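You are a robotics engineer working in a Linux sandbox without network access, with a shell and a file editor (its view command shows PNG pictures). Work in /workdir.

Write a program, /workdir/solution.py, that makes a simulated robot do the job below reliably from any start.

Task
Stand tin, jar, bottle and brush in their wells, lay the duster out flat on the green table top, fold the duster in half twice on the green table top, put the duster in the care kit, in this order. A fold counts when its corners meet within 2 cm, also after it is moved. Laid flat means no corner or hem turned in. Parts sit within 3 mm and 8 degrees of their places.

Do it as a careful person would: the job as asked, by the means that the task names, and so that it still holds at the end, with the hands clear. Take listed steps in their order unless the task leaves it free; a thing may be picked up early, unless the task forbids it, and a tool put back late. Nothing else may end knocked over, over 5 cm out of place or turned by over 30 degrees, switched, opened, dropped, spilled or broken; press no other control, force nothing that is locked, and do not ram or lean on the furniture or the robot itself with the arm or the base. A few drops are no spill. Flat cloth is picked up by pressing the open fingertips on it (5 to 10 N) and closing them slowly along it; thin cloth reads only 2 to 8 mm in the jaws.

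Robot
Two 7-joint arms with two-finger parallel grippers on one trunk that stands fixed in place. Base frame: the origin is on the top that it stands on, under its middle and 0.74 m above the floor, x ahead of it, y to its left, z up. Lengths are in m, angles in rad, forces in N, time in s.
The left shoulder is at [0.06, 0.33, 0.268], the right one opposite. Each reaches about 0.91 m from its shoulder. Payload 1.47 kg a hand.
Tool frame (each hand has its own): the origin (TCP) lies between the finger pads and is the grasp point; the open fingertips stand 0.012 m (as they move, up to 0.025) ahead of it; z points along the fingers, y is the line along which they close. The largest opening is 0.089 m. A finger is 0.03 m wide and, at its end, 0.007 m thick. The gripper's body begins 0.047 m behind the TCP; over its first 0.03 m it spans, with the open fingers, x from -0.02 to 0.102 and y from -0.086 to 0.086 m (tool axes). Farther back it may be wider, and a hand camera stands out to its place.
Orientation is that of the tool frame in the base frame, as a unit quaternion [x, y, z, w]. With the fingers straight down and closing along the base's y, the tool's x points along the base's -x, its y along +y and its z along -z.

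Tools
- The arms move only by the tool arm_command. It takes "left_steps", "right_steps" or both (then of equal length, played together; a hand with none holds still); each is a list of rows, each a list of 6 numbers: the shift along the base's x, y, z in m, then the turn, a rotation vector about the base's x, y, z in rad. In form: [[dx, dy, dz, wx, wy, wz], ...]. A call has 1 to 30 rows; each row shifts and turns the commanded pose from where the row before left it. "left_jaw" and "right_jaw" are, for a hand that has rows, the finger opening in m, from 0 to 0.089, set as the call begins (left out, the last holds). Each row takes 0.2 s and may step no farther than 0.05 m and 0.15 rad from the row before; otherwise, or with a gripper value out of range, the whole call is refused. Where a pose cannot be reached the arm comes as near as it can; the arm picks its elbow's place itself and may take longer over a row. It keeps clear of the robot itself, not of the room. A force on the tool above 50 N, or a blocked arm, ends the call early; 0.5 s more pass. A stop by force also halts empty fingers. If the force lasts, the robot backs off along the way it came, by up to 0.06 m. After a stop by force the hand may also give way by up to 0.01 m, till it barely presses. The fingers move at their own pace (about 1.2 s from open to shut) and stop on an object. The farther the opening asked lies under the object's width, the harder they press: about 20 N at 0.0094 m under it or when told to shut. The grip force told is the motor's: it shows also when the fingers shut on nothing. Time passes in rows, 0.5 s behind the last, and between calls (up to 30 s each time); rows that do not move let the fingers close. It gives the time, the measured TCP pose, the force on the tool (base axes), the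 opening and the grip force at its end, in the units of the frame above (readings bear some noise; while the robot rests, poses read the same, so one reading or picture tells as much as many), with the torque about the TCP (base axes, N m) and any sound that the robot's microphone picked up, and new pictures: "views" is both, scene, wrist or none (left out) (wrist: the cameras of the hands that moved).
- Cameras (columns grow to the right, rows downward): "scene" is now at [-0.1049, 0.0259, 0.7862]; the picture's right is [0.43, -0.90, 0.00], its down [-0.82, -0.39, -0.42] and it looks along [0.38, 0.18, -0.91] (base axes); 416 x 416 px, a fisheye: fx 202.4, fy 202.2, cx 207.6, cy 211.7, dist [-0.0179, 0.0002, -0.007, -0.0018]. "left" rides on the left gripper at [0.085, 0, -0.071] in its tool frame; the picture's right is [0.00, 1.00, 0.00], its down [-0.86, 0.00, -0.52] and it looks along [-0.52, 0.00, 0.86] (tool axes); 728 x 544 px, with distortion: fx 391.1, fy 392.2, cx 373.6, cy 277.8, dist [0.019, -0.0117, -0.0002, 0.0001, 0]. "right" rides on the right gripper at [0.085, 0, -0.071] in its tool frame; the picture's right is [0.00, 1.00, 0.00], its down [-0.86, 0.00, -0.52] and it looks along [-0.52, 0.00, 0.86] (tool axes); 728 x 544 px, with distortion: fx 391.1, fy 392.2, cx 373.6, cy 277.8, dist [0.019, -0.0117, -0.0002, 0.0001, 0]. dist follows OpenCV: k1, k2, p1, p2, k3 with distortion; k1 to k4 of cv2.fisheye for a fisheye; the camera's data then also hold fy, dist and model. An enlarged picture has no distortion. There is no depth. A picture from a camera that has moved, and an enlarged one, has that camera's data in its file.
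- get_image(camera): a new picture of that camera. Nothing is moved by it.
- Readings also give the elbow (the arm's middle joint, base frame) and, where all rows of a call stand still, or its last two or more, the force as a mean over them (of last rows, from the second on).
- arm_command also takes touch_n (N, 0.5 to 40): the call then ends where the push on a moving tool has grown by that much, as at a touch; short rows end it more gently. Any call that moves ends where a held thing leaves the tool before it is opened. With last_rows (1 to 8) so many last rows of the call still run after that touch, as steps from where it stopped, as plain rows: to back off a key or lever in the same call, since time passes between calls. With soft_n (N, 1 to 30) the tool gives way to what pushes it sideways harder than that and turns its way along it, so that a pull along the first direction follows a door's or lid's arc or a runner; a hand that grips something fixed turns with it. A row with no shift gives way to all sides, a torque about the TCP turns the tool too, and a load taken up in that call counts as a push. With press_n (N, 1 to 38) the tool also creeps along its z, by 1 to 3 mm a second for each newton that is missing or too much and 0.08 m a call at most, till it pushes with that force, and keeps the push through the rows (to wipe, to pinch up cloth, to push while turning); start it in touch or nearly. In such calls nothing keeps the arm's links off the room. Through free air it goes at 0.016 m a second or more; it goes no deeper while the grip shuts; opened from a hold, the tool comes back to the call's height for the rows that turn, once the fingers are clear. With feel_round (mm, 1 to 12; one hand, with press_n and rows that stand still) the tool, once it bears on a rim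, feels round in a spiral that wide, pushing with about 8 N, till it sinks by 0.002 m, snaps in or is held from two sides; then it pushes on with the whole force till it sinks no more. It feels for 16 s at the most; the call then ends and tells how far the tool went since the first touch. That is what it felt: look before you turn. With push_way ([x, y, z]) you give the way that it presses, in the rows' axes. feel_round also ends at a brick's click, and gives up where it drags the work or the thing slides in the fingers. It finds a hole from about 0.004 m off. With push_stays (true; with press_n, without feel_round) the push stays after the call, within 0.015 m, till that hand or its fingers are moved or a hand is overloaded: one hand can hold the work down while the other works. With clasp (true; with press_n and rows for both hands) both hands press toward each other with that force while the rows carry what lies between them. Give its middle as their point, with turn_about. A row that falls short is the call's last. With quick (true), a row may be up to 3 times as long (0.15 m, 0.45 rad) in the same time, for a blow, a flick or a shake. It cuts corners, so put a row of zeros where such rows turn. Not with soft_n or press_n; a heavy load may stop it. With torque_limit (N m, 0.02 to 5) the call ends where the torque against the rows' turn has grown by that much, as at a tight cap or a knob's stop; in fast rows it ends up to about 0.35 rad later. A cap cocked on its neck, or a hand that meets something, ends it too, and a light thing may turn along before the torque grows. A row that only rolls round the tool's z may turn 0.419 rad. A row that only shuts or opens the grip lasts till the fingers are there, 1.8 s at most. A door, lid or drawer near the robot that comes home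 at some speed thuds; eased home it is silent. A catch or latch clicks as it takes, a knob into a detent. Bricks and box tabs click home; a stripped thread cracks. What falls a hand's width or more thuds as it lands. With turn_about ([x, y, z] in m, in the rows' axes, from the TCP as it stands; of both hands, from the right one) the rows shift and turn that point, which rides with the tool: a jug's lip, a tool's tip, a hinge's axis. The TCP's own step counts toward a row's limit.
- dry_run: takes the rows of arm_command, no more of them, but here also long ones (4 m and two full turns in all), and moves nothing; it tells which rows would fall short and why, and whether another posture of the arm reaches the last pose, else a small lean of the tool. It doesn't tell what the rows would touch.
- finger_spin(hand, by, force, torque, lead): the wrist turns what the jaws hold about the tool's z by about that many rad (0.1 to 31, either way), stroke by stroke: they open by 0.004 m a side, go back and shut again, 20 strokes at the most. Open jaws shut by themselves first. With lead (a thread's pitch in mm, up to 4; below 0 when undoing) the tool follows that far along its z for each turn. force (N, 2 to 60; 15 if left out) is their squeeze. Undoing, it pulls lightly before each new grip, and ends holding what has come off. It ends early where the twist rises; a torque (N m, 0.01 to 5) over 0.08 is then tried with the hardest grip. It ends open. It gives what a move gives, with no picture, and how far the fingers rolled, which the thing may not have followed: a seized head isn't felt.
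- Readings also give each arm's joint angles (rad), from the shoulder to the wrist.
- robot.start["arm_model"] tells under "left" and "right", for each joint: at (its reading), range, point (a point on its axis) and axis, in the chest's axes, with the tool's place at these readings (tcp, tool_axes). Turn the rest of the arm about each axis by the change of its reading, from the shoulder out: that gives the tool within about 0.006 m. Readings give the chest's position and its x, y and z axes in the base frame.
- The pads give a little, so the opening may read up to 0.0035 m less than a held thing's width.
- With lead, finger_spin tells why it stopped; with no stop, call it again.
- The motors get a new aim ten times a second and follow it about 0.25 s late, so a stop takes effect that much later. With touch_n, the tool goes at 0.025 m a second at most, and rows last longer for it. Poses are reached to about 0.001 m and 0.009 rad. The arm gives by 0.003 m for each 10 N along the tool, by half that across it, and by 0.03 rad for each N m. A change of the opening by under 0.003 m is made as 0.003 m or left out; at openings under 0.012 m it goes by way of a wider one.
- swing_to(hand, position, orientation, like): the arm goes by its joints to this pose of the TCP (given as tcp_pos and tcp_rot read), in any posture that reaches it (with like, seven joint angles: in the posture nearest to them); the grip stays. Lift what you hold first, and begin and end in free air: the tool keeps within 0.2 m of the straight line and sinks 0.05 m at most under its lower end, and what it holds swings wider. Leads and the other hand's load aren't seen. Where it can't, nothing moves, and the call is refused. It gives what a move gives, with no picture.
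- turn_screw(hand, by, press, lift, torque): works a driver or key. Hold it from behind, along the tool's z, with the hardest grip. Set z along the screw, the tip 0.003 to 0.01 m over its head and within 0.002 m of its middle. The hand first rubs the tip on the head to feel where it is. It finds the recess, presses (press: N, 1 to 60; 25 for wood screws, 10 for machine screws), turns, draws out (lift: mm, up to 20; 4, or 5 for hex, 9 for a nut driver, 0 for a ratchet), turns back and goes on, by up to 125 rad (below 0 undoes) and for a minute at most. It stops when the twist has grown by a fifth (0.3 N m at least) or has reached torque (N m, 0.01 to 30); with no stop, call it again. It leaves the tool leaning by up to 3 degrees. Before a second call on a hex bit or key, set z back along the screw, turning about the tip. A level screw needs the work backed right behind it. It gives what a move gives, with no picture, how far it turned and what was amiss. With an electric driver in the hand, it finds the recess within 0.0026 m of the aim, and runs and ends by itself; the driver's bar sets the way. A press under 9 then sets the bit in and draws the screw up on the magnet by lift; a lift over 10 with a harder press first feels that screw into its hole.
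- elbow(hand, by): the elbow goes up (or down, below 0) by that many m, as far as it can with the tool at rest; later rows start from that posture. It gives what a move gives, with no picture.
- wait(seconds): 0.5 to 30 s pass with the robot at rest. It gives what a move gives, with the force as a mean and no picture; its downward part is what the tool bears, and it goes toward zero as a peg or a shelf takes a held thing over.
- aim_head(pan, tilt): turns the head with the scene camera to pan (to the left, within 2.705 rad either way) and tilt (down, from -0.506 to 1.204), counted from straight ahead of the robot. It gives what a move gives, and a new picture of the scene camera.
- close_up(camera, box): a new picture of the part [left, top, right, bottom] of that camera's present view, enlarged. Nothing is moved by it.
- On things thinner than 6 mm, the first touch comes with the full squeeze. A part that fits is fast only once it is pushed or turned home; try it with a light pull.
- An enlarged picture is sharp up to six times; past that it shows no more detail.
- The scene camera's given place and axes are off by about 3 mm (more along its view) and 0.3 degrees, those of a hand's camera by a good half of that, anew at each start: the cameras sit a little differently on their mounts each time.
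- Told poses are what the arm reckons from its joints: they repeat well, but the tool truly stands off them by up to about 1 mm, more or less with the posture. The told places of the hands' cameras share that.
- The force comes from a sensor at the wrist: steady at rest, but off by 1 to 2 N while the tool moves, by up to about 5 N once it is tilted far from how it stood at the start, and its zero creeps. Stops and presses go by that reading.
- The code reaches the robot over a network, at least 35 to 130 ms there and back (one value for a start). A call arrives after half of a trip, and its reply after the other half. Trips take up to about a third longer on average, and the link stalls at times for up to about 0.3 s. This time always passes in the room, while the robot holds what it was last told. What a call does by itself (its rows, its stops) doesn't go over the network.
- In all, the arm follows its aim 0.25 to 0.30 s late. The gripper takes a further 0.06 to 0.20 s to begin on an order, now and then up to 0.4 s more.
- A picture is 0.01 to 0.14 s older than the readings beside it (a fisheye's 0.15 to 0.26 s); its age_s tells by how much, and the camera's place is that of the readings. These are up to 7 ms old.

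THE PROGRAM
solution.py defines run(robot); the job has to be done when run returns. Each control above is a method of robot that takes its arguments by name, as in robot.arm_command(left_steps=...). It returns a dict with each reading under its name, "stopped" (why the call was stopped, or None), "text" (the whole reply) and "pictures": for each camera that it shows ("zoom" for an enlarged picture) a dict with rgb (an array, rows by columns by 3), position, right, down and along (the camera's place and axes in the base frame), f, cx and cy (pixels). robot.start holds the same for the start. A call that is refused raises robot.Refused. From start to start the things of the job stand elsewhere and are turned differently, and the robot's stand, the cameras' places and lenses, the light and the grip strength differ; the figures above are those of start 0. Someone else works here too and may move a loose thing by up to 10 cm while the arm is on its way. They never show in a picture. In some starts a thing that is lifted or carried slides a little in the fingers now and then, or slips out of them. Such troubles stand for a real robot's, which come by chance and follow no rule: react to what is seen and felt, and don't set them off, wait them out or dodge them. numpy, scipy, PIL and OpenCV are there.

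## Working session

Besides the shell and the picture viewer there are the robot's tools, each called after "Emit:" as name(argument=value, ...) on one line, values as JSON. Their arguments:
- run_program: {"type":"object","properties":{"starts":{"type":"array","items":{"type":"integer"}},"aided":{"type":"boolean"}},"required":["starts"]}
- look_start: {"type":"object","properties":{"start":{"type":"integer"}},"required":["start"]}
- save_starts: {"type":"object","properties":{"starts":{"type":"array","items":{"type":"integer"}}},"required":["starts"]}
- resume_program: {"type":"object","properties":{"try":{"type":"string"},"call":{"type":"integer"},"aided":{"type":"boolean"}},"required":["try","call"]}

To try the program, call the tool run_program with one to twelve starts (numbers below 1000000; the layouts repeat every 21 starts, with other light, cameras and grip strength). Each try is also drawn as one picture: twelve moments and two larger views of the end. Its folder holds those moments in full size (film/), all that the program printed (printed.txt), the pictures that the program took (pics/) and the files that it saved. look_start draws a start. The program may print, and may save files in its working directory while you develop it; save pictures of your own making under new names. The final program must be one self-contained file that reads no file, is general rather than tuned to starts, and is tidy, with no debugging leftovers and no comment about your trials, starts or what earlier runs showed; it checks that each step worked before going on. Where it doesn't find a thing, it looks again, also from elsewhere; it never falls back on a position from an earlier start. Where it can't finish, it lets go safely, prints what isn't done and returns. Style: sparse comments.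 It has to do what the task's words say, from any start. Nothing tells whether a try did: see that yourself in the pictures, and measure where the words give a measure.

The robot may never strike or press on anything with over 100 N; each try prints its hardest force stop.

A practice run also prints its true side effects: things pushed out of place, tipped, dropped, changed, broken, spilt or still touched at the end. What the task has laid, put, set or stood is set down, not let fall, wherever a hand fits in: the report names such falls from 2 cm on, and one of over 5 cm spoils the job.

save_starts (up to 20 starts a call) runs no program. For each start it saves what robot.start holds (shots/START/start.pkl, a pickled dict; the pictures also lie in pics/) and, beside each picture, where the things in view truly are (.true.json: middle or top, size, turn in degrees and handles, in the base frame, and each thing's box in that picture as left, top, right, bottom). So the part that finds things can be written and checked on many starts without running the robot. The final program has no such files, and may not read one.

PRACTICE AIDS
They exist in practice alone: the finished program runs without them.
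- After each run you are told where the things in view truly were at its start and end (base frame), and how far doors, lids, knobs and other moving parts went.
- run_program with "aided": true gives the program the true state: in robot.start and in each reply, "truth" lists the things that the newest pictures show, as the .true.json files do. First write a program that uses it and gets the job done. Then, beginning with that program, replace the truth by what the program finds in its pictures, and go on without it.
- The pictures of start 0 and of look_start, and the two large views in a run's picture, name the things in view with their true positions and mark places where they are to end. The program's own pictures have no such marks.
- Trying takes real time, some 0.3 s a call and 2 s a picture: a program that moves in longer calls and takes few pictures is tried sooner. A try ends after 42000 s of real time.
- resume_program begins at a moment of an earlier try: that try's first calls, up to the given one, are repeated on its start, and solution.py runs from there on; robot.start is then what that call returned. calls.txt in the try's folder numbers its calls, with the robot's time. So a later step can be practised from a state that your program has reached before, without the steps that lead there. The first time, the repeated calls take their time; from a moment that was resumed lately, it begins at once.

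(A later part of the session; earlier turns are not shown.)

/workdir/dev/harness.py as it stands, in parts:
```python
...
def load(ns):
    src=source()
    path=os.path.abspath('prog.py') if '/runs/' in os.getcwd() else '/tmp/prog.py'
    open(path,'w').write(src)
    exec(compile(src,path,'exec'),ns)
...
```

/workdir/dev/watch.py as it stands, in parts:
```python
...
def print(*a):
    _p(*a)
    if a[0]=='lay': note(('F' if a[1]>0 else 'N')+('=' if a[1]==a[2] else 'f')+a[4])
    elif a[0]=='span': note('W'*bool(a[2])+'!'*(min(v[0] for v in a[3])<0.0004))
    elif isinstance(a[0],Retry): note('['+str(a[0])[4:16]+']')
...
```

```bash
cd /workdir && cat src/85_fold.py src/90_run.py dev/stats.py dev/watch.py dev/sum.py
```

```text
# ---------------------------------------------------------------- folding and packing

# Ways of the fingertips that lay hanging cloth down, as (distance before the end, height).
LANDING = ((0.2, 0.16), (0.2, 0.142), (0.12, 0.115), (0.01, 0.011), (0, 0.009))
SHORT_LANDING = ((0.18, 0.145), (0.18, 0.125), (0.1, 0.098), (0.01, 0.013), (0, 0.011))
OVER_RIM = ((0.14, 0.2), (0.14, 0.085), (0.085, 0.07), (-0.015, 0.035), (0, 0.016))


class Sling:
    """Two hands that pinch the cloth up at the ends of a line and carry it, hanging from that line."""

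    def __init__(self, rig, left, right, top, jaw):
        self.rig, self.top, self.jaw = rig, top, jaw
        self.centre, self.span, self.yaw = (left + right) / 2, norm(left - right) - 0.036, angle_of(left - right)

    def pitches(self, centre, yaw):
        """Leans that suit the reach there and keep the wrists apart."""
        outs = [SIGN[hand] * heading(yaw) for hand in HANDS]
        pitches = np.array([pitch_for(self.rig, hand, at(centre + self.span / 2 * out, 0.0), angle_of(out))
                            for hand, out in zip(HANDS, outs)])
        return pitches - max(0.0, pitches.sum() + 5 * (0.15 - self.span)) / 2

    def errands(self, pitches, stops):
        """Over the cloth, down to it, and on through these stops (centre, yaw, height) as one rigid pair."""
        def pose(sign, pitch, centre, yaw, z, opening=0.0):
            out = sign * heading(yaw)
            return tip_pose(at(centre + (self.span / 2 - 0.001 * (not opening)) * out, z), down(angle_of(out), pitch), opening)

        stops = [(self.centre, self.yaw, *level) for level in ((0.06, self.jaw), (self.top, self.jaw), (0.04,))] + stops
        return [Errand(self.rig, hand, [pose(SIGN[hand], pitch, *stop) for stop in stops], self.jaw, True)
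                for hand, pitch in zip(HANDS, pitches)]

    def plan(self, end, way, landing, clear=0.16):
        """Errands that draw the cloth down along a way to an end, or None if the arms cannot play them."""
        yaw, start = angle_of(perp(way) * np.sign(way[0])), end - landing[0][0] * way
        turn = wrap(yaw - self.yaw)
        stops = [(self.centre + t * (start - self.centre), self.yaw + t * turn, clear)
                 for t in np.linspace(0, 1, 2 + int(abs(turn) / 0.2))]
        stops += [(end - t * way, yaw, z) for t, z in landing + ((-0.025, 0.03),)]
        first, last = self.pitches(self.centre, self.yaw), self.pitches(end, yaw)
        leans = [first + t * (last - first) for t in (0.0, 0.5, 1.0)[:1 + 2 * (norm(last - first) > 0.05)]]
        options = (self.errands(pitches, stops) for pitches in leans + [first + t * np.array([1, -1]) for t in (0.12, 0.24, -0.12)])
        return next((errands for errands in options if rehearse(self.rig, errands)), None)


def slings(rig, ends, top, jaw):
    ends = sorted(ends, key=lambda point: -point[1])
    return [Sling(rig, *ends[::order], top, jaw) for order in (1, -1) if order > 0 or abs(unit(ends[0] - ends[1])[1]) < 0.6]


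def midlines(outline):
    """The two lines that halve the outline, each by its ends."""
    quad = outline.frame()
    middles = (quad + np.roll(quad, -1, 0)) / 2
    return [outline.chord(middles[k], middles[k + 2]) for k in (0, 1)]


def beside_kit(rig, x, way, half, least):
    """Where to end a landing along a way, for cloth of this half width to come to lie around x, clear of the kit."""
    swept = np.array([t * way + s * perp(way) for t in np.linspace(-0.22, 0.03, 9) for s in np.linspace(-half, half, 9)])
    ends = (np.array([x, y]) + 0.06 * way for y in np.arange(least, 0.6, 0.005))
    return next(end for end in ends if not box(KIT_HALF + 0.015)(local(end + swept, rig.kit)).any())


def tip_over(rig, way, reach):
    """Open the fingers and tip the ridge that they held over, the way they went."""
    sweep = ((0, 0), (0, 0), (0.25, 0.002), (0.5, 0.005), (0.75, 0.01), (1, 0.02), (1, 0.05), (1, 0.1))
    rig.glide({hand: [(rig.aims[hand][0] + at(t * reach * way, z), rig.aims[hand][1]) for t, z in sweep] for hand in HANDS},
              {hand: 0.035 for hand in HANDS})


def hang_and_lay(rig, errands, outline, way, force, reach):
    """False if the hands cannot get at the cloth."""
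    if not errands or not get_ready(rig, errands):
        return False
    check_unmoved(rig, HANDS[:1], outline)
    take_up(rig, errands, force, tries=2)
    if play(rig, *stops_of(errands)[3:-1], step=0.02)["stopped"]:
        raise Retry("the duster slipped from the fingers")
    rig.cloth = np.mean([tips(rig, hand)[:2] for hand in HANDS], 0)[None] - 0.055 * way
    tip_over(rig, way, reach)
    return True


def second_folds(rig, ends):
    for sling, sense in itertools.product(slings(rig, ends, 0.011, 0.075), rig.chance.permutation([1, -1])):
        way = np.array([sense, 0.0])
        yield sling.plan(beside_kit(rig, 0.42, way, SIDE / 4, 0.06), way, SHORT_LANDING, 0.145), way


def fold_once(rig, outline):
    """Lift the flat cloth by the ends of its middle line and lay it down aslant, where both hands reach across it."""
    lines = sorted(midlines(outline), key=lambda ends: abs(ends[0, 0] - ends[1, 0]))
    for ends, slant, sense, back in itertools.product(lines, (-0.75, -0.55, -0.9, -0.35, 0.9), (-1, 1), (0.175, 0.23)):
        way = sense * heading(slant)
        end = beside_kit(rig, rig.table[1] - back, way, SIDE / 2, 0.1)
        if any(errands for errands, _ in second_folds(rig, [end + 0.015 * way, end - 0.13 * way])) and any(
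                hang_and_lay(rig, sling.plan(end, way, LANDING), outline, way, 5, 0.025) for sling in slings(rig, ends, 0.008, 0.04)):
            return way
    raise Retry("the hands cannot get at the duster's middle line")


def fold_again(rig, outline):
    """The same across the strip; gives the way to the new spine."""
    for errands, way in second_folds(rig, min(midlines(outline), key=lambda ends: norm(ends[0] - ends[1]))):
        if hang_and_lay(rig, errands, outline, way, 7, 0.0):
            return way
    raise Retry("the hands cannot get at the middle of the strip")


def packings(rig, point, ahead, jaw):
    """Errands that lift the folded cloth by a ridge behind its spine and draw it in over the tray's rim."""
    tray, found = placed(TRAY, rig.kit), []
    for hand, quarter, flip in itertools.product(HANDS, (1, 2, 3), (1, -1)):
        way, yaw = heading(rig.kit[2] + quarter * np.pi / 2), angle_of(ahead) + flip * np.pi / 2
        turn, end = wrap(angle_of(way) - angle_of(ahead)), tray + (0.06 - jaw) * way
        for turn in [turn] + [turn - 2 * np.pi * np.sign(turn)] * (abs(turn) > 2):
            leans = [pitch_for(rig, hand, at(spot, 0.0), angle) for spot, angle in ((point, yaw), (end, yaw + turn))]
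            for pitch in {round(0.5 * sum(leans), 1), 0.0}:
                stops = [(point, 0, *level) for level in ((0.06, jaw), (0.014, jaw), (0.04,))]
                stops += [(point + t * (end - OVER_RIM[0][0] * way - point), t, OVER_RIM[0][1]) for t in np.linspace(0, 1, 4)]
                stops += [(end - t * way, 1, z) for t, z in OVER_RIM[1:]]
                stops += [(end + jaw / 2 * way, 1, z, jaw) for z in (0.014, 0.115)]
                poses = [tip_pose(at(spot, z), down(yaw + t * turn, pitch), *opening) for spot, t, z, *opening in stops]
                found.append((abs(pitch) + 0.1 * abs(turn) + rig.chance.uniform(0, 0.1), Errand(rig, hand, poses, jaw), way))
    return [entry[1:] for entry in sorted(found, key=lambda entry: entry[0])]


def pack(rig, outline, spine, jaw=0.075):
    back, front = sorted(max(midlines(outline), key=lambda ends: abs(unit(ends[1] - ends[0]) @ spine)), key=lambda end: end @ spine)
    ahead = unit(front - back)
    for errand, way in packings(rig, front - (0.024 + jaw / 2) * ahead, ahead, jaw):
        if get_ready(rig, [errand]):
            check_unmoved(rig, [errand.hand], outline)
            take_up(rig, [errand], 9, tries=2)
            if play(rig, *stops_of([errand])[3:-2], step=0.02)["stopped"]:
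                raise Retry("the duster slipped from the fingers")
            unpinch(rig, {errand.hand: way}, jaw, 8)
            rig.cloth = placed(TRAY, rig.kit)[None]
            return
    raise Retry("no hand can take the duster to the kit")


def is_folded(outline, size, play):
    """Whether the outline is a full rectangle of this size; layers that miss each other make it larger."""
    excess = outline.size() - size
    return -0.014 < excess.min() and excess.max() < play and outline.area > 0.88 * np.prod(size)


def persist(rig, step, size, play, *arguments):
    """Do a step on the folded duster, and once more if it fails and leaves the fold as it was."""
    for last in (False, True):
        outline = measure(rig, 0.25 + size[1] / 2)
        if not is_folded(outline, size, play):
            raise Retry("the duster's corners do not meet")
        try:
            return step(rig, outline, *arguments)
        except Retry as trouble:
            if last:
                raise
            print(trouble)
            release(rig)


def put_away(rig):
    """Lay the duster flat, fold it twice and pack it; after a poor fold, begin again."""
    for attempt in range(12):
        try:
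            outline = flatten(rig, anew=attempt > 0)
            side, play = np.median(outline.widths()), 0.012 + 0.0005 * attempt
            strip, packet = np.array([side / 2, side]), np.full(2, side / 2)
            fold_once(rig, outline)
            spine = persist(rig, fold_again, strip, play)
            persist(rig, pack, packet, play, spine)
            outline = measure(rig, 0.32)
            if is_folded(outline, packet, play + 0.002) and box(TRAY_HALF + 0.002, TRAY)(local(outline.rim, rig.kit)).all():
                return
            print("the duster does not lie folded in the tray")
        except Retry as trouble:
            print(trouble)
            release(rig)
    raise GiveUp("the duster does not lie folded in the kit")


def run(robot):
    rig = Lookout(robot)
    rig.find_table()
    for item in ITEMS:
        stand(rig, item)
    rig.berth = 0.008
    put_away(rig)
import sys; sys.path.insert(0,'/workdir/dev')
import harness,traceback,time; harness.load(globals()); exec(open('/workdir/dev/watch.py').read())
LIMIT=4200
def run(robot):
    robot,g=start(robot); g.find_table(); t0=time.time(); say=lambda *a:(print(*a),_bp(*a)); import builtins; _bp=lambda *a:None
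    def stage(label):
        LOG[-1]['stage']=label; save()
    f0=is_folded
    def folded(o,size,play):
        label='strip' if size[1]>0.2 else 'tray' if box(TRAY_HALF,TRAY)(local(o.centre,g.kit)) else 'packet'
        C=corners(robot); d=cdist(C,C); err=min(max(d[0,1],d[2,3]),max(d[0,3],d[1,2])) if label=='strip' else d.max()
        print('CHECK',label,'n=',robot.n,meet(robot),'excess',((o.size()-size)*1000).round(),'fill',round(o.area/np.prod(size),2),f0(o,size,play))
        LOG[-1].update(stage=label,size=size,err=err); note(f'{label} {err*1000:.0f}')
        return err<0.03 and label!='tray'
    globals()['is_folded']=folded
    l0=flatten
    def flat(rig,anew=False):
        if time.time()-t0>LIMIT: raise GiveUp('time')
        o=l0(rig,anew); stage('flat'); print('FLAT n=',robot.n,(sides_of(corners(robot))*1000).round(),round(time.time()-t0)); return o
    globals()['flatten']=flat
    o0=overlook
    def look(rig,*a):
        if time.time()-t0>LIMIT+900: raise GiveUp('time')
        return o0(rig,*a)
    globals()['overlook']=look
    h0=hang_and_lay
    def hang(rig,errands,outline,way,force,reach):
        reach=reach*(rig.chance.random()<0.5); ok=h0(rig,errands,outline,way,force,reach)
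        if ok: print('SLING',way.round(2),reach,robot.n); LOG[-1].update(way=way,reach=reach); save()
        return ok
    globals()['hang_and_lay']=hang
    try:
        try:
            for item in ITEMS: stand(g,item)
        except GiveUp as e: print('GIVEUP',e)
        print('items done n=',robot.n); robot.tag='cloth'; g.berth=0.008
        g.park('right'); g.calibrate('left',np.array([min(g.kit[0],0.4),max(g.kit[1]+0.06,-0.1)]))
        put_away(g)
    except GiveUp as e: print('GIVEUP',e)
    except Exception: print('CRASH',traceback.format_exc()[-600:].replace('\n',' '))
# wraps the cloth steps to log what they saw and chose
import pickle, os
harness.quiet(globals())
LOG=[]
def _truth(rig):
    try: return rig.robot.thing('duster')
    except Exception: return None
def _wrap():
    G=globals(); o0=G['overlook']
    def overlook(rig,*a,**k):
        o=o0(rig,*a,**k); t=_truth(rig); cam=[c for c in rig.state['pictures']][0]
        LOG.append(dict(kit=rig.kit,table=rig.table,mask=np.packbits(o.mask),grid=(o.grid[0,0],o.mask.shape),pic=f'rec/{rig.robot.n:03d}_{cam}.png',n=rig.robot.n,rim=o.rim,area=o.area,corners=[(c.point,c.inward,c.quality) for c in o.corners],truth=t,marks=[],note=''))
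        print(f'look n={rig.robot.n} area {o.area/SIDE**2:.3f} sides',(sides_of(o.quad())*1000).round().astype(int),t and t['lies_open'],((o.shortfalls()*1000).round(),(o.widths().min(1)*1000).round(),(o.widths().max(1)*1000).round()) if o.area>0.9*SIDE**2 else ''); save(); return o
    G['overlook']=overlook
    p0=G['pinch']
    def pinch(rig,slides,force,*a,**k):
        if LOG: LOG[-1]['marks']+=[(h,tips(rig,h)[:2]) for h in slides]
        r=p0(rig,slides,force,*a,**k); print('pinched n=',rig.robot.n,[rig.opening(h) for h in slides]); note(' '.join(f'{h[0]}{rig.opening(h)*1000:.1f}'+'w'*(rig.state[h+'_finger_force']<12) for h in slides)); return r
    G['pinch']=pinch
    d0=G['spread']
    def spread(rig,*a):
        ok=d0(rig,*a)
        if not ok: note('x')
        return ok
    G['spread']=spread
    t0=G['tighten']
    def tighten(rig,*a):
        s=t0(rig,*a); note(f's{s*1000:.0f}'); return s
    G['tighten']=tighten
_p=print
def print(*a):
    _p(*a)
    if a[0]=='lay': note(('F' if a[1]>0 else 'N')+('=' if a[1]==a[2] else 'f')+a[4])
    elif a[0]=='span': note('W'*bool(a[2])+'!'*(min(v[0] for v in a[3])<0.0004))
    elif isinstance(a[0],Retry): note('['+str(a[0])[4:16]+']')
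def note(s):
    if LOG: LOG[-1]['note']+=' '+s; save()
def save(): pickle.dump(LOG,open('log.pkl','wb'))
_wrap()
def start(robot):
    robot=harness.Spy(robot); g=Lookout(robot); return robot,g
def resumed(robot):
    """A rig for a resumed try, with the items in their wells."""
    import json
    robot,g=start(robot); robot.tag='cloth'; i=int(os.getcwd().split('start')[-1])%21
    f=pickle.load(open(f'/workdir/shots/{i}/start.pkl','rb')); st=g.state; g.state=f; g.find_table(); g.state=st
    T=json.load(open(f'/workdir/shots/{i}/pics/000_scene.true.json')); T=T if isinstance(T,list) else T.get('things',T)
    k=[t for t in T if t['name']=='care kit' and 'centre' in t][0]; g.kit=np.r_[k['centre'][:2],np.radians(k['yaw'])]
    for it in ITEMS: g.filled.add(it.name); g.note(it,upright(placed(it.well,g.kit),g.kit[2],WELL_FLOOR))
    return robot,g
def snap(g,*cams):
    keep=g.state.get('pictures')
    for c in cams: g.call('get_image',camera=c)
    g.state['pictures']=keep
def zoom(g,pt,half=45):
    v=g.look('scene'); u=v.project(np.array(pt)); g.call('close_up',camera='scene',box=[int(u[0]-half),int(u[1]-half),int(u[0]+half),int(u[1]+half)])
def corners(robot): return np.array(robot.thing('duster')['own_corners'])
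def true_pair(o,robot,which):
    C=corners(robot)[:,:2]; k=np.argsort(C[:,0]); k=k[:2] if which=='near' else k[2:] if which=='far' else which
    return [min(o.corners,key=lambda c:norm(c.point-C[i])) for i in k]
def meet(robot):
    C=corners(robot); d=cdist(C,C)*1000
    pairs=min(([d[0,1],d[2,3]],[d[0,3],d[1,2]]),key=max)
    return f'pairs {np.round(pairs).astype(int).tolist()} all {d.max():.0f} top {robot.thing("duster")["top_z"]}'
def check(g,label,h=0.36):
    o=measure(g,h); r=cv2.minAreaRect(o.rim.astype(np.float32))[1]; m=meet(g.robot)
    print(label,'n=',g.robot.n,m,'box',np.round(np.array(r)*1000)); note(m[6:].split(' top')[0].replace(' ','')); return o
def stage(g,label,hands):
    snap(g,'scene'); p=np.mean([tips(g,h) for h in hands],0)
    print(label,np.round(p*1000).astype(int).tolist(),str(np.round((corners(g.robot)-at(p,0))*1000).astype(int).tolist()).replace(' ',''),(sides_of(corners(g.robot))*1000).round(),[round(float(g.aims[h][1][2,0]),2) for h in hands])
def stepwise():
    def hang_and_lay(rig,errands,outline,way,force,reach):
        if not errands or not get_ready(rig,errands): return False
        stage(rig,'over',HANDS); take_up(rig,errands,force,tries=2); stage(rig,'pinch',HANDS); S=stops_of(errands)
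        play(rig,*S[3:-5],step=0.02); stage(rig,'hang',HANDS)
        play(rig,*S[-5:-1],step=0.02)
        rig.cloth=np.mean([tips(rig,h)[:2] for h in HANDS],0)[None]-0.055*way; tip_over(rig,way,reach); return True
    globals()['hang_and_lay']=hang_and_lay
def rel(g,label,pic=False,half=40):
    p=np.mean([tips(g,h) for h in HANDS],0)
    if pic: zoom(g,p*[1,1,0.5]+[-0.02,0,0],half)
    else: snap(g,'scene')
    print(label,np.round(p*1000).astype(int).tolist(),str(np.round((corners(g.robot)-at(p,0))*1000).astype(int).tolist()).replace(' ',''))
def both(g,d,step=0.02,**k):
    play(g,{h:(g.aims[h][0]+d,g.aims[h][1]) for h in HANDS},step=step,**k)
def wzoom(g,hand,pt,half=0.03):
    v=g.look(hand); u=v.project(np.array(pt)); h=half*v.focal[0]/norm(pt-v.eye)
    g.call('close_up',camera=hand,box=[int(max(0,u[0]-h)),int(max(0,u[1]-h)),int(min(727,u[0]+h)),int(min(543,u[1]+h))])
def cs(g,label):
    snap(g,'scene'); C=corners(g.robot); print(label,str(np.round(C*1000).astype(int).tolist()).replace(' ',''),(sides_of(C)*1000).round())
def pair_stops(g,way,path):
    """rigid pair from where it is: (centre xy, z, roll)"""
    mid=np.mean([tips(g,h) for h in HANDS],0); base=g.__dict__.setdefault('base',None) or {h:(g.aims[h][0]-mid,g.aims[h][1]) for h in HANDS}; g.base=base
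    S=[]
    for xy,z,roll in path:
        T=turned(at(roll*perp(way),0.0)); S.append({h:(at(np.array(xy),z)+T@base[h][0],T@base[h][1]) for h in HANDS})
    return S
def withdraw(g,jaw=0.02):
    g.glide({h:[(g.aims[h][0]-d*g.aims[h][1][:,2]+z*UP,g.aims[h][1]) for d,z in ((0,0),(0,0),(0.01,0),(0.02,0),(0.035,0),(0.06,0.01),(0.08,0.03))] for h in HANDS},{h:jaw for h in HANDS})
def wipe_in(g,y,roll=0.55,top=0.17):
    X=g.table[1]; way=np.array([-1.,0]); g.base=None
    S=pair_stops(g,way,[((X+0.015,y),top,roll),((X+0.01,y),0.06,roll),((X-0.05,y),0.03,roll),((X-0.17,y),0.016,roll),((X-0.19,y),0.012,roll)])
    play(g,*S[:2],step=0.02); rel(g,'beyond'); play(g,*S[2:],step=0.02); rel(g,'landed'); withdraw(g); g.cloth=np.array([[X-0.13,y]])
import sys,glob,pickle,numpy as np,re
SIDE=0.289
for d in sorted(glob.glob(f'/workdir/runs/{sys.argv[1]}_start*'),key=lambda d:int(d.split('start')[-1])):
    try: L=pickle.load(open(d+'/log.pkl','rb'))
    except Exception: L=[]
    T=open(d+'/trace.txt').read()
    s=' '.join(f"{e['area']/SIDE**2*100:.0f}"+(e['note'].replace('  ',' ') if len(sys.argv)>2 else ''.join(re.findall(r' ([NF])=',e['note'])))+('*' if e.get('stage')=='flat' else '') for e in L)
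    print(d.split('start')[-1],s,'|',' '.join(re.findall(r'## ((?:GIVEUP|CRASH).{0,60})',T)),set(re.findall(r'(\w+ \w+ leant on something, up to \d+)',T)) or '')
```

```bash
cd /workdir && cat dev/flatfit.py; python dev/sum.py 095 v; python dev/flatfit.py '095_*' | head -120
```

```text
exec(open('/workdir/dev/smoke.py').read().split("if __name__")[0])
import sys
R=[];K=[]
for pat in sys.argv[1:]:
  for i,e in logs(pat):
    if e['area']<0.95*SIDE**2 or not e['truth']: continue
    o=outline_of(e); C=np.array(e['truth']['own_corners']); F=o.frame(); D=cdist(F,C[:,:2]); sf=o.shortfalls(); w=o.widths()
    for k in range(4): K.append((sf[k],D[k].min(),C[D[k].argmin(),2],D[k].argmin()%2))
    R.append((sf.max(),w.min(),np.percentile(w,80),sides_of(F).min(),D.min(1).max(),sides_of(C).min(),o.area/SIDE**2*1e-3*100,e['truth']['top_z']))
R=np.array(R)*1000; K=np.array(K)*1000; pickle.dump((R,K),open('/tmp/flatfit.pkl','wb'))
print(len(R))
for a,b in ((-9,0),(0,2),(2,4),(4,6),(6,8),(8,10),(10,14),(14,50)):
    S=K[(K[:,0]>=a)&(K[:,0]<b)]
    if len(S): print('shortfall',a,b,len(S),'resid pct',np.percentile(S[:,1],[10,50,75,90,97]).round(),'z',np.percentile(S[:,2],[50,90]).round())
print('sfmax wmin w80 framemin | resid sidemin area top'); print(R[np.argsort(R[:,0])[:14]].round().astype(int))
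126 18 l1.9 40 N=94 l2.3 r1.9 s214 W 32 x x x x x l2.3 32 N=76 l3.0 r3.0 s214 W 42 F=-43 l3.4 r1.5 s214  72 x F=-38 l1.9 r1.5 s214  48 F=51 l2.7 r1.9 s214  28 N=41 l2.7 r3.0 s214 W 44 F=39 l1.9 r4.2 s186  49 l1.9 39 F=-82 l11.0 r4.2 s214 [arms cannot ] 24 r3.0 31 F=-87 l2.7 r3.0 s214  36 N=-40 l1.9 r2.7 s144 W 69 x F=-84 l1.9 r1.5 s214  97 N=3 l1.5 r1.9 s214 W 100 N=1 l1.5 r1.9 s214 W 101 N=1 l1.5 r1.9 s214 W 101 N=0 l1.5 r1.9 s214 W | GIVEUP the tin is not in its well GIVEUP time 
128 21 l2.0 34 N=71 l0.0 r2.0 l2.3 s187 W 85 x F=11 l2.0 r1.7 s214  103 N=-92 l2.0 r1.7 s214 W 92 N=-101 l0.0 r2.0 l2.0 s214 W 85 x F=80 l2.0 r2.3 s195  81 x N=33 l2.0 r1.7 s214 W 84 x F=75 l2.0 r8.1 r2.0 s193  94 x N=-2 l2.0 r2.0 s174 W 95 N=-92 l1.7 r1.7 s214 W 94 N=-2 l1.7 r1.2 s214 ! 30 l2.0 35 F=-91 l1.7 r2.0 s214  35 N=33 l2.9 r3.5 s188 W 94 N=-88 l2.0 r2.0 s201 W 102 N=0 l2.0 r0.0 r2.0 s214 W 100 N=-85 l0.0 r2.0 l10.4 l2.0 s214 W | GIVEUP time 
129 17 l2.8 40 x N=68 l8.4 r2.8 l3.2 s177 W 64 F=43 l10.4 r11.6 s214  56 N=35 l2.0 r2.4 s214 W 92 F=3 l2.0 r2.0 s214  100 F=-88 l2.0 r1.6 s214  89 F=-97 l2.0 r2.0 s214  89 N=-1 l2.0 r2.0 s214 W 96 N=4 l2.0 r1.6 s214 W 100 N=0 l2.0 r2.0 s214 W 100 N=-1 l2.0 r1.6 s214 W 99 N=1 l2.0 r1.6 s214 W 98 N=-2 l2.0 r1.6 s214 W 97 x N=0 l2.0 r2.0 s214 W 95 N=-86 l0.0 r2.0 l2.0 s214 W 99 N=0 l1.6 r2.0 s214 W 93 N=-93 l2.0 r1.6 s214 W 101 F=-0 l2.0 r2.0 s214  99 F=-90 l0.8 r1.6 s214  91 x N=-3 l1.6 r2.4 s200 W | GIVEUP time 
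130 26 l1.9 27 l3.0 36 F=-79 l1.9 r1.9 s214  47 x N=18 l2.3 r1.9 s214 W 64 x x F=-52 l1.9 r1.9 s214  83 N=14 l1.9 r1.1 s214 W 100 N=-86 l0.0 r1.9 l1.9 s214 W 96 N=-2 l1.5 r1.9 s214 W 95 N=-98 l1.9 r2.3 s214 W 90 N=-6 l1.9 r2.3 s214 W 84 F=-75 l1.9 r1.5 s214  86 N=80 l1.9 r1.9 s214 W 92 N=4 l1.9 r1.9 s214 W 94 N=-0 l1.9 r2.7 s214 W 95 x N=1 l1.9 r3.0 s214 W 89 x F=9 l1.9 r1.5 s193  96 F=-88 l2.3 r1.9 s214  94 x N=-9 l1.5 r1.9 s176 W 84 N=-86 l1.9 r1.9 s199 W | GIVEUP time 
131 18 l0.0 l3.5 30 x x x x N=61 l6.7 r2.6 [arms cannot ] 33 x x x N=56 l4.5 r2.9 s158 W 33 x x x F=27 l3.5 r3.2 s147  40 x F=-47 l1.6 r2.6 s214  35 x x x x F=21 l2.6 r3.2 s202 [duster is no] [duster is no] [duster is no] [duster is no] [duster is no] [duster is no] [duster is no] [duster is no] [duster is no] [duster is no] [duster is no] [duster is no] [duster is no] [duster is no] [duster is no] [duster is no] [duster is no] [duster is no] [duster is no] [duster is no] [duster is no] [duster is no] [duster is no] [duster is no] | GIVEUP the duster is not laid flat 
133 28 x x x N=-29 l10.7 r4.4 s191 W 54 F=6 l1.9 r1.9 s180  84 N=77 l1.9 r0.0 r1.9 s214 W 100 N=-84 l1.5 r1.9 s214 W 99 N=-92 l1.9 r1.5 s214 W 97 x N=-8 l1.5 r1.9 s214 W 95 x N=-1 l1.9 r1.5 s214 W 89 x F=-83 l1.9 r1.5 s214  93 x N=-0 l1.5 r1.9 s178 W 95 N=-91 l1.5 r1.5 s214 W 89 F=-85 l1.5 r1.5 s214  86 F=-108 l1.5 r1.9 s214  73 x F=-9 l1.9 r1.9 s214  68 x N=47 l2.2 r6.3 r1.9 s214 W 58 l1.9 39 F=-72 l6.3 r1.9 s214  43 N=-42 l1.9 r1.9 s196 W | GIVEUP time 
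134 19 l2.2 32 x x x x x l1.9 35 F=66 l1.9 r11.5 s214  54 N=29 l1.9 r1.5 s214 W 99 N=-85 l1.5 r1.9 s214 W 100 N=-6 l1.5 r1.9 s214 W 102 N=-3 l1.5 r1.9 s214 W 99 N=-0 l1.5 r2.2 s214 W 99 N=-1 l1.5 r2.2 s214 W 101 N=-2 l2.2 r1.9 s214 W 101 N=1 l1.5 r1.9 s214 W 101 N=0 l1.5 r1.9 s214 W 97 N=0 l1.5 r1.9 s214 W 97 N=-0 l1.5 r3.0 s214 W 99 N=-1 l1.9 r1.9 s214 W 100 N=1 l1.5 r1.9 s214 W 99 N=1 l1.5 r1.9 s214 W 100 N=-1 l1.5 r2.2 s214 W 99 N=-1 l1.5 r1.9 s214 W 98 N=0 l1.5 r1.9 s214 W 99 N=-0 l1.9 r2.2 s214 W 98 N=0 l1.5 r2.2 s214 W | GIVEUP time 
135 17 l8.8 27 l1.9 40 N=-82 l2.9 r1.9 s204 W 59 F=15 l1.6 r1.9 s191  100 F=-92 l1.9 r1.6 s214  99 x F=2 l1.9 r1.6 s214  102 N=-92 l1.9 r1.3 s214 ! 34 x x x x N=-60 l4.5 r6.4 s214 W 59 l1.6 43 N=-95 l2.4 r1.9 s214 W 56 F=-50 l10.4 r1.9 s214  94 N=2 l1.9 r10.4 s214 W 88 F=-74 l1.9 r8.3 s214  81 N=72 l1.9 r1.9 s214 W 93 N=-84 l1.6 r1.9 s214 ! 33 r6.1 30 x F=83 l3.2 r2.9 s214  48 N=39 l1.6 r1.9 s203 W 101 N=-82 l5.6 r1.9 s195 W 97 N=-88 l1.9 r1.9 s214 W | GIVEUP time 
137 21 l2.1 35 F=-69 l2.8 r2.8 s204  28 r1.8 26 r1.8 23 l11.5 27 r2.1 44 N=70 l2.4 r2.8 s214 W 67 F=71 l2.1 r1.8 s194  86 N=1 l1.8 r2.1 s185 W 80 F=-84 l2.1 r2.1 s214  87 N=-6 l2.1 r7.7 s214 W 95 N=-10 l2.4 r2.1 s214 W 98 N=-81 l0.0 r2.1 l3.2 s214 W 90 N=-98 l2.1 r1.8 s214 W 97 N=-85 l1.8 r2.1 s214 W 98 N=1 l1.8 r2.1 s214 W 89 N=-91 l1.8 r1.8 s214 W 93 F=80 l2.4 r1.8 s214  88 N=1 l1.8 r2.1 s214 W 93 N=-92 l1.8 r2.1 s214 W 93 N=-99 l1.0 r2.1 s214 W | GIVEUP time 
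138 28 l3.6 29 x x x x x l8.0 l3.2 29 x x F=85 l2.0 r2.4 s214  36 N=32 l2.0 r0.0 r2.7 s203 W 55 x F=79 l2.0 r0.8 s214  94 N=10 l1.6 r2.0 s214 W 101 N=-91 l2.0 r1.6 s214 W 95 N=-89 l0.0 r2.0 l2.0 s214 W 100 N=-93 l2.0 r1.6 s214 W 99 F=-1 l2.0 r2.0 s214  99 x N=-1 l2.0 r1.6 s214 W 99 x N=4 l2.0 r2.0 s214 W 82 x x x N=1 l2.0 r9.6 s214 W 84 x x x N=-1 l2.0 r2.7 s201 W 85 x x x N=2 l2.0 r2.0 s195 W 81 x N=1 l2.0 r4.0 s205 W 89 x x x N=1 l2.0 r0.0 r2.7 s214 W 89 x x x N=2 l2.0 r2.4 s214 W | GIVEUP time 
143 17 l7.2 19 l3.2 33 x N=-83 l2.7 r2.7 s201 W 24 l2.4 30 x F=91 l3.2 r2.7 s214  28 l2.7 31 F=-80 l2.4 r10.4 s214  35 F=30 l2.7 r1.6 s214  32 N=43 l3.2 r2.4 s196 W 35 x x x x x l2.0 35 F=-70 l2.4 r2.4 s214  55 N=49 l3.2 r2.0 s214 W 66 F=61 l1.2 r2.0 s214  97 N=-83 l2.0 r2.4 s196 W 90 N=-94 l1.6 r1.6 s214 W | GIVEUP time 
145 21 l2.0 32 x x x x x l2.0 44 F=80 l2.3 r2.0 s203  58 x x x F=-45 l2.0 r2.3 s158  42 x x x F=-21 l1.6 r3.9 s214  44 N=49 l1.2 r2.0 s195  34 x x x x x l2.3 32 x F=82 l10.9 r9.4 s214  42 N=40 l8.2 r2.0 s157 W [arms cannot ] 25 l2.3 35 x F=59 l2.0 r3.9 s205  80 x N=66 l2.0 r2.0 s206 W 98 x x x x x l2.0 55 x F=75 l2.0 r2.0 s214  65 x N=56 l2.3 r2.3 s198 W 87 x F=5 l2.3 r0.0 r11.3 s182  77 x x F=-2 l2.3 r0.0 r2.0 s184  76 x x x F=-1 l2.3 r0.0 r2.0 s164  | GIVEUP time 
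60
shortfall -9 0 61 resid pct [ 1.  5.  8. 11. 13.] z [ 8. 10.]
shortfall 0 2 37 resid pct [ 2.  4.  6. 10. 18.] z [4. 9.]
shortfall 2 4 41 resid pct [ 2.  4.  6. 11. 12.] z [1. 8.]
shortfall 4 6 33 resid pct [ 3.  5.  7.  8. 13.] z [1. 9.]
shortfall 6 8 13 resid pct [ 2.  6. 10. 10. 13.] z [1. 9.]
shortfall 8 10 15 resid pct [ 6.  8.  9. 27. 37.] z [1. 4.]
shortfall 10 14 12 resid pct [11. 12. 13. 41. 44.] z [1. 3.]
shortfall 14 50 28 resid pct [23. 26. 29. 39. 46.] z [20. 20.]
sfmax wmin w80 framemin | resid sidemin area top
[[  1 283 291 281   9 284 100  10]
 [  3 285 292 286   8 285 100   9]
 [  4 280 292 277   9 281 100   9]
 [  4 275 288 272  13 253  97  15]
 [  4 284 290 284   5 284 100  11]
 [  4 285 292 284  10 279 101  12]
 [  5 276 289 277  12 274  98  13]
 [  5 284 294 279   6 286 103  12]
 [  5 258 295 255  28 230  97  18]
 [  5 278 290 274   7 272  99  15]
 [  6 283 290 283   7 280  99  12]
 [  6 265 288 259  12 240  96  15]
 [  6 279 292 279  13 273 100  13]
 [  6 279 290 279  11 272 100  13]]
```

```bash
cd /workdir && cat dev/harness.py; python - <<'E'
import pickle
L=pickle.load(open('/workdir/runs/095_start130/log.pkl','rb'))
print(L[-1]['truth'])
E
nproc; free -g; python -c "import mujoco" ; python -c "import numba"; which gcc g++ cc
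```

```text
"""Loads the program from src/ and wraps the robot to log and record."""
import glob, pickle, time, sys, os
import numpy as np, cv2
np.set_printoptions(precision=4, suppress=True, linewidth=170)
def source():
    return ''.join(open(f).read() for f in sorted(glob.glob('/workdir/src/*.py')))
def load(ns):
    src=source()
    path=os.path.abspath('prog.py') if '/runs/' in os.getcwd() else '/tmp/prog.py'
    open(path,'w').write(src)
    exec(compile(src,path,'exec'),ns)
class Spy:
    def __init__(s,robot,loud=False):
        s.loud=loud; s.robot=robot; s.Refused=robot.Refused; s.start=dict(robot.start); s.n=0; s.t0=time.time(); s.tag=''; s.truth=s.start.get('truth'); s.last=s.start; s.k=0
        if 'arm_model' not in s.start:
            s.start['arm_model']=pickle.load(open('/workdir/shots/0/start.pkl','rb'))['arm_model']
        os.makedirs('rec',exist_ok=True)
    def __getattr__(s,name):
        def f(**kw):
            try: r=getattr(s.robot,name)(**kw)
            except s.Refused as e:
                open('trace.txt','a').write(f'   REFUSED {name} {str(e)[:300]}\n'); raise
            s.n+=1; s.last={**s.last,**r}
            if r.get('truth'): s.truth=r['truth']
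            extra=[l for l in r['text'].split('\n') if not l.startswith(('clock','left_','right_','chest','head','hardest','stops so','left joints','right joints'))]
            hs=[h for h in('left','right') if h+'_steps' in kw or kw.get('hand')==h]
            opts={k:(round(v,4) if isinstance(v,float) else v) for k,v in kw.items() if k not in('left_steps','right_steps','like','position','orientation','hand','box')}
            msg=f"[{s.n} t={r.get('clock')} {time.time()-s.t0:.0f}s] {name} {opts}"
            for h in hs:
                if h+'_tcp_pos' in r: msg+=f" {h[0].upper()} n={len(kw.get(h+'_steps',[]))} p={r[h+'_tcp_pos']} F={r[h+'_contact_force']} o={r[h+'_opening']}/{r[h+'_finger_force']}"
            if extra and name not in('get_image','close_up'): msg+='\n      > '+' | '.join(extra).replace("the force on the tool changed by as much as was asked; the commanded pose now lies on the row's line, as far along as the tool got","touch")[:400]
            for c,p in r.get('pictures',{}).items():
                s.k+=1; fn=f'rec/{s.n:03d}_{c}'
                cv2.imwrite(fn+'.png',p['rgb'][...,::-1])
                pickle.dump(({k:v for k,v in p.items() if k!='rgb'},{k:v for k,v in s.last.items() if k not in('pictures','text','arm_model')},s.tag),open(fn+'.pkl','wb'))
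                for t in r.get('truth',[]):
                    if t['name']=='duster' and s.tag.startswith('cloth'): msg+=f"\n      cloth {t['own_corners']} open {t['lies_open']} top {t['top_z']} "+str({k:v for k,v in t.items() if k not in('own_corners','lies_open','top_z','name','corners','centre','box')})
            (print(msg,flush=True) if s.loud else 0); open('trace.txt','a').write(msg+'\n'+''.join(f"      q{h[0]} {r.get(h+'_joint angles')}\n" for h in hs))
            return r
        return f
    def thing(s,name):
        return next(t for t in s.truth if name in t['name'])
def rec(fn):
    p,st,tag=pickle.load(open(fn[:-4]+'.pkl','rb')); p['rgb']=np.ascontiguousarray(cv2.imread(fn[:-4]+'.png')[...,::-1]); return p,st,tag
def quiet(ns):
    def p(*a): open('trace.txt','a').write('## '+' '.join(str(x) for x in a)+'\n')
    ns['print']=p
{'name': 'duster', 'centre': [0.397, 0.12, 0.004], 'corners': [[0.273, 0.246, 0.001], [0.257, -0.004, 0.002], [0.528, -0.026, 0.001], [0.543, 0.19, 0.003]], 'top_z': 0.021, 'own_corners': [[0.546, 0.173, 0.003], [0.285, 0.22, 0.001], [0.27, -0.004, 0.001], [0.528, -0.026, 0.001]], 'lies_open': 0.8}
2
               total        used        free      shared  buff/cache   available
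Mem:               3           0           3           0           0           3
Swap:              0           0           0Traceback (most recent call last):
  File "<string>", line 1, in <module>
    import numba
ModuleNotFoundError: No module named 'numba'
which: no gcc in (/usr/local/sbin:/usr/local/bin:/usr/sbin:/usr/bin:/sbin:/bin)
which: no g++ in (/usr/local/sbin:/usr/local/bin:/usr/sbin:/usr/bin:/sbin:/bin)
which: no cc in (/usr/local/sbin:/usr/local/bin:/usr/sbin:/usr/bin:/sbin:/bin)
```

```bash
cd /workdir && cat dev/lshow.py; python dev/lshow.py 4 400 095_start126:0:16
```

```text
"""lshow.py cols px run[:from:to]...: the logged looks as plan views"""
import sys,glob,os,pickle; sys.path.insert(0,'/workdir/dev')
from cshow import *
def cell(d,e,px,half=0.24):
    f=d+'/'+e['pic']; p,st,tag=harness.rec(f); v=View(p); rim=e['rim']
    c=(rim.min(0)+rim.max(0))/2; half=max(0.12,(rim.max(0)-rim.min(0)).max()/2+0.045); s=px/(2*half)
    G=plan_grid(c,half,0.5/s)[::-1,::-1]; im=v.pixels(p['rgb'][...,::-1].copy(),v.project(at(G,0.003))); im=cv2.resize(im,(px,px),interpolation=cv2.INTER_AREA)
    im=np.clip((im*v.gain[::-1]-40)*1.25,0,255).astype(np.uint8)
    uv=lambda q:(int(px/2-(q[1]-c[1])*s),int(px/2-(q[0]-c[0])*s))
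    t=e['truth']
    if t:
        for i,q in enumerate(t['own_corners']): cv2.circle(im,uv(q),3,(255,255,0),1,cv2.LINE_AA); cv2.putText(im,str(i),(uv(q)[0]+3,uv(q)[1]+10),0,0.3,(255,255,0),1,cv2.LINE_AA)
    for pt,inw,q in e['corners']:
        if q>0.3: cv2.putText(im,f'{min(q*10,9):.0f}',tuple(np.add(uv(pt-0.016*inw),(-3,3)).tolist()),0,0.33,(255,255,255),1,cv2.LINE_AA)
    for h,q in e['marks']: cv2.drawMarker(im,uv(q),(255,0,0) if h=='left' else (0,0,160),cv2.MARKER_CROSS,7,2)
    cv2.putText(im,f"{d.split('start')[-1]}#{e['n']} {e['area']/SIDE**2:.2f}/{t['lies_open'] if t else ''}",(2,10),0,0.35,(255,255,255),1,cv2.LINE_AA)
    cv2.putText(im,e['note'],(0,px-3),0,0.33,(255,255,255),1,cv2.LINE_AA)
    return im
def sheet(ims,cols,out='viz/m.png'):
    while len(ims)%cols: ims.append(ims[0]*0)
    cv2.imwrite(out,np.vstack([np.hstack(ims[i:i+cols]) for i in range(0,len(ims),cols)]))
if __name__=='__main__':
    ims=[]
    for a in sys.argv[3:]:
        name,*r=a.split(':'); sl=slice(*[int(x) if x else None for x in r]) if r else slice(None)
        for d in sorted(glob.glob('/workdir/runs/'+name+'*' if 'start' not in name else '/workdir/runs/'+name),key=lambda d:int(d.split('start')[-1])):
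            if os.path.exists(d+'/log.pkl'): ims+=[cell(d,e,int(sys.argv[2])) for e in pickle.load(open(d+'/log.pkl','rb'))[sl]]
    sheet(ims,int(sys.argv[1]))
```

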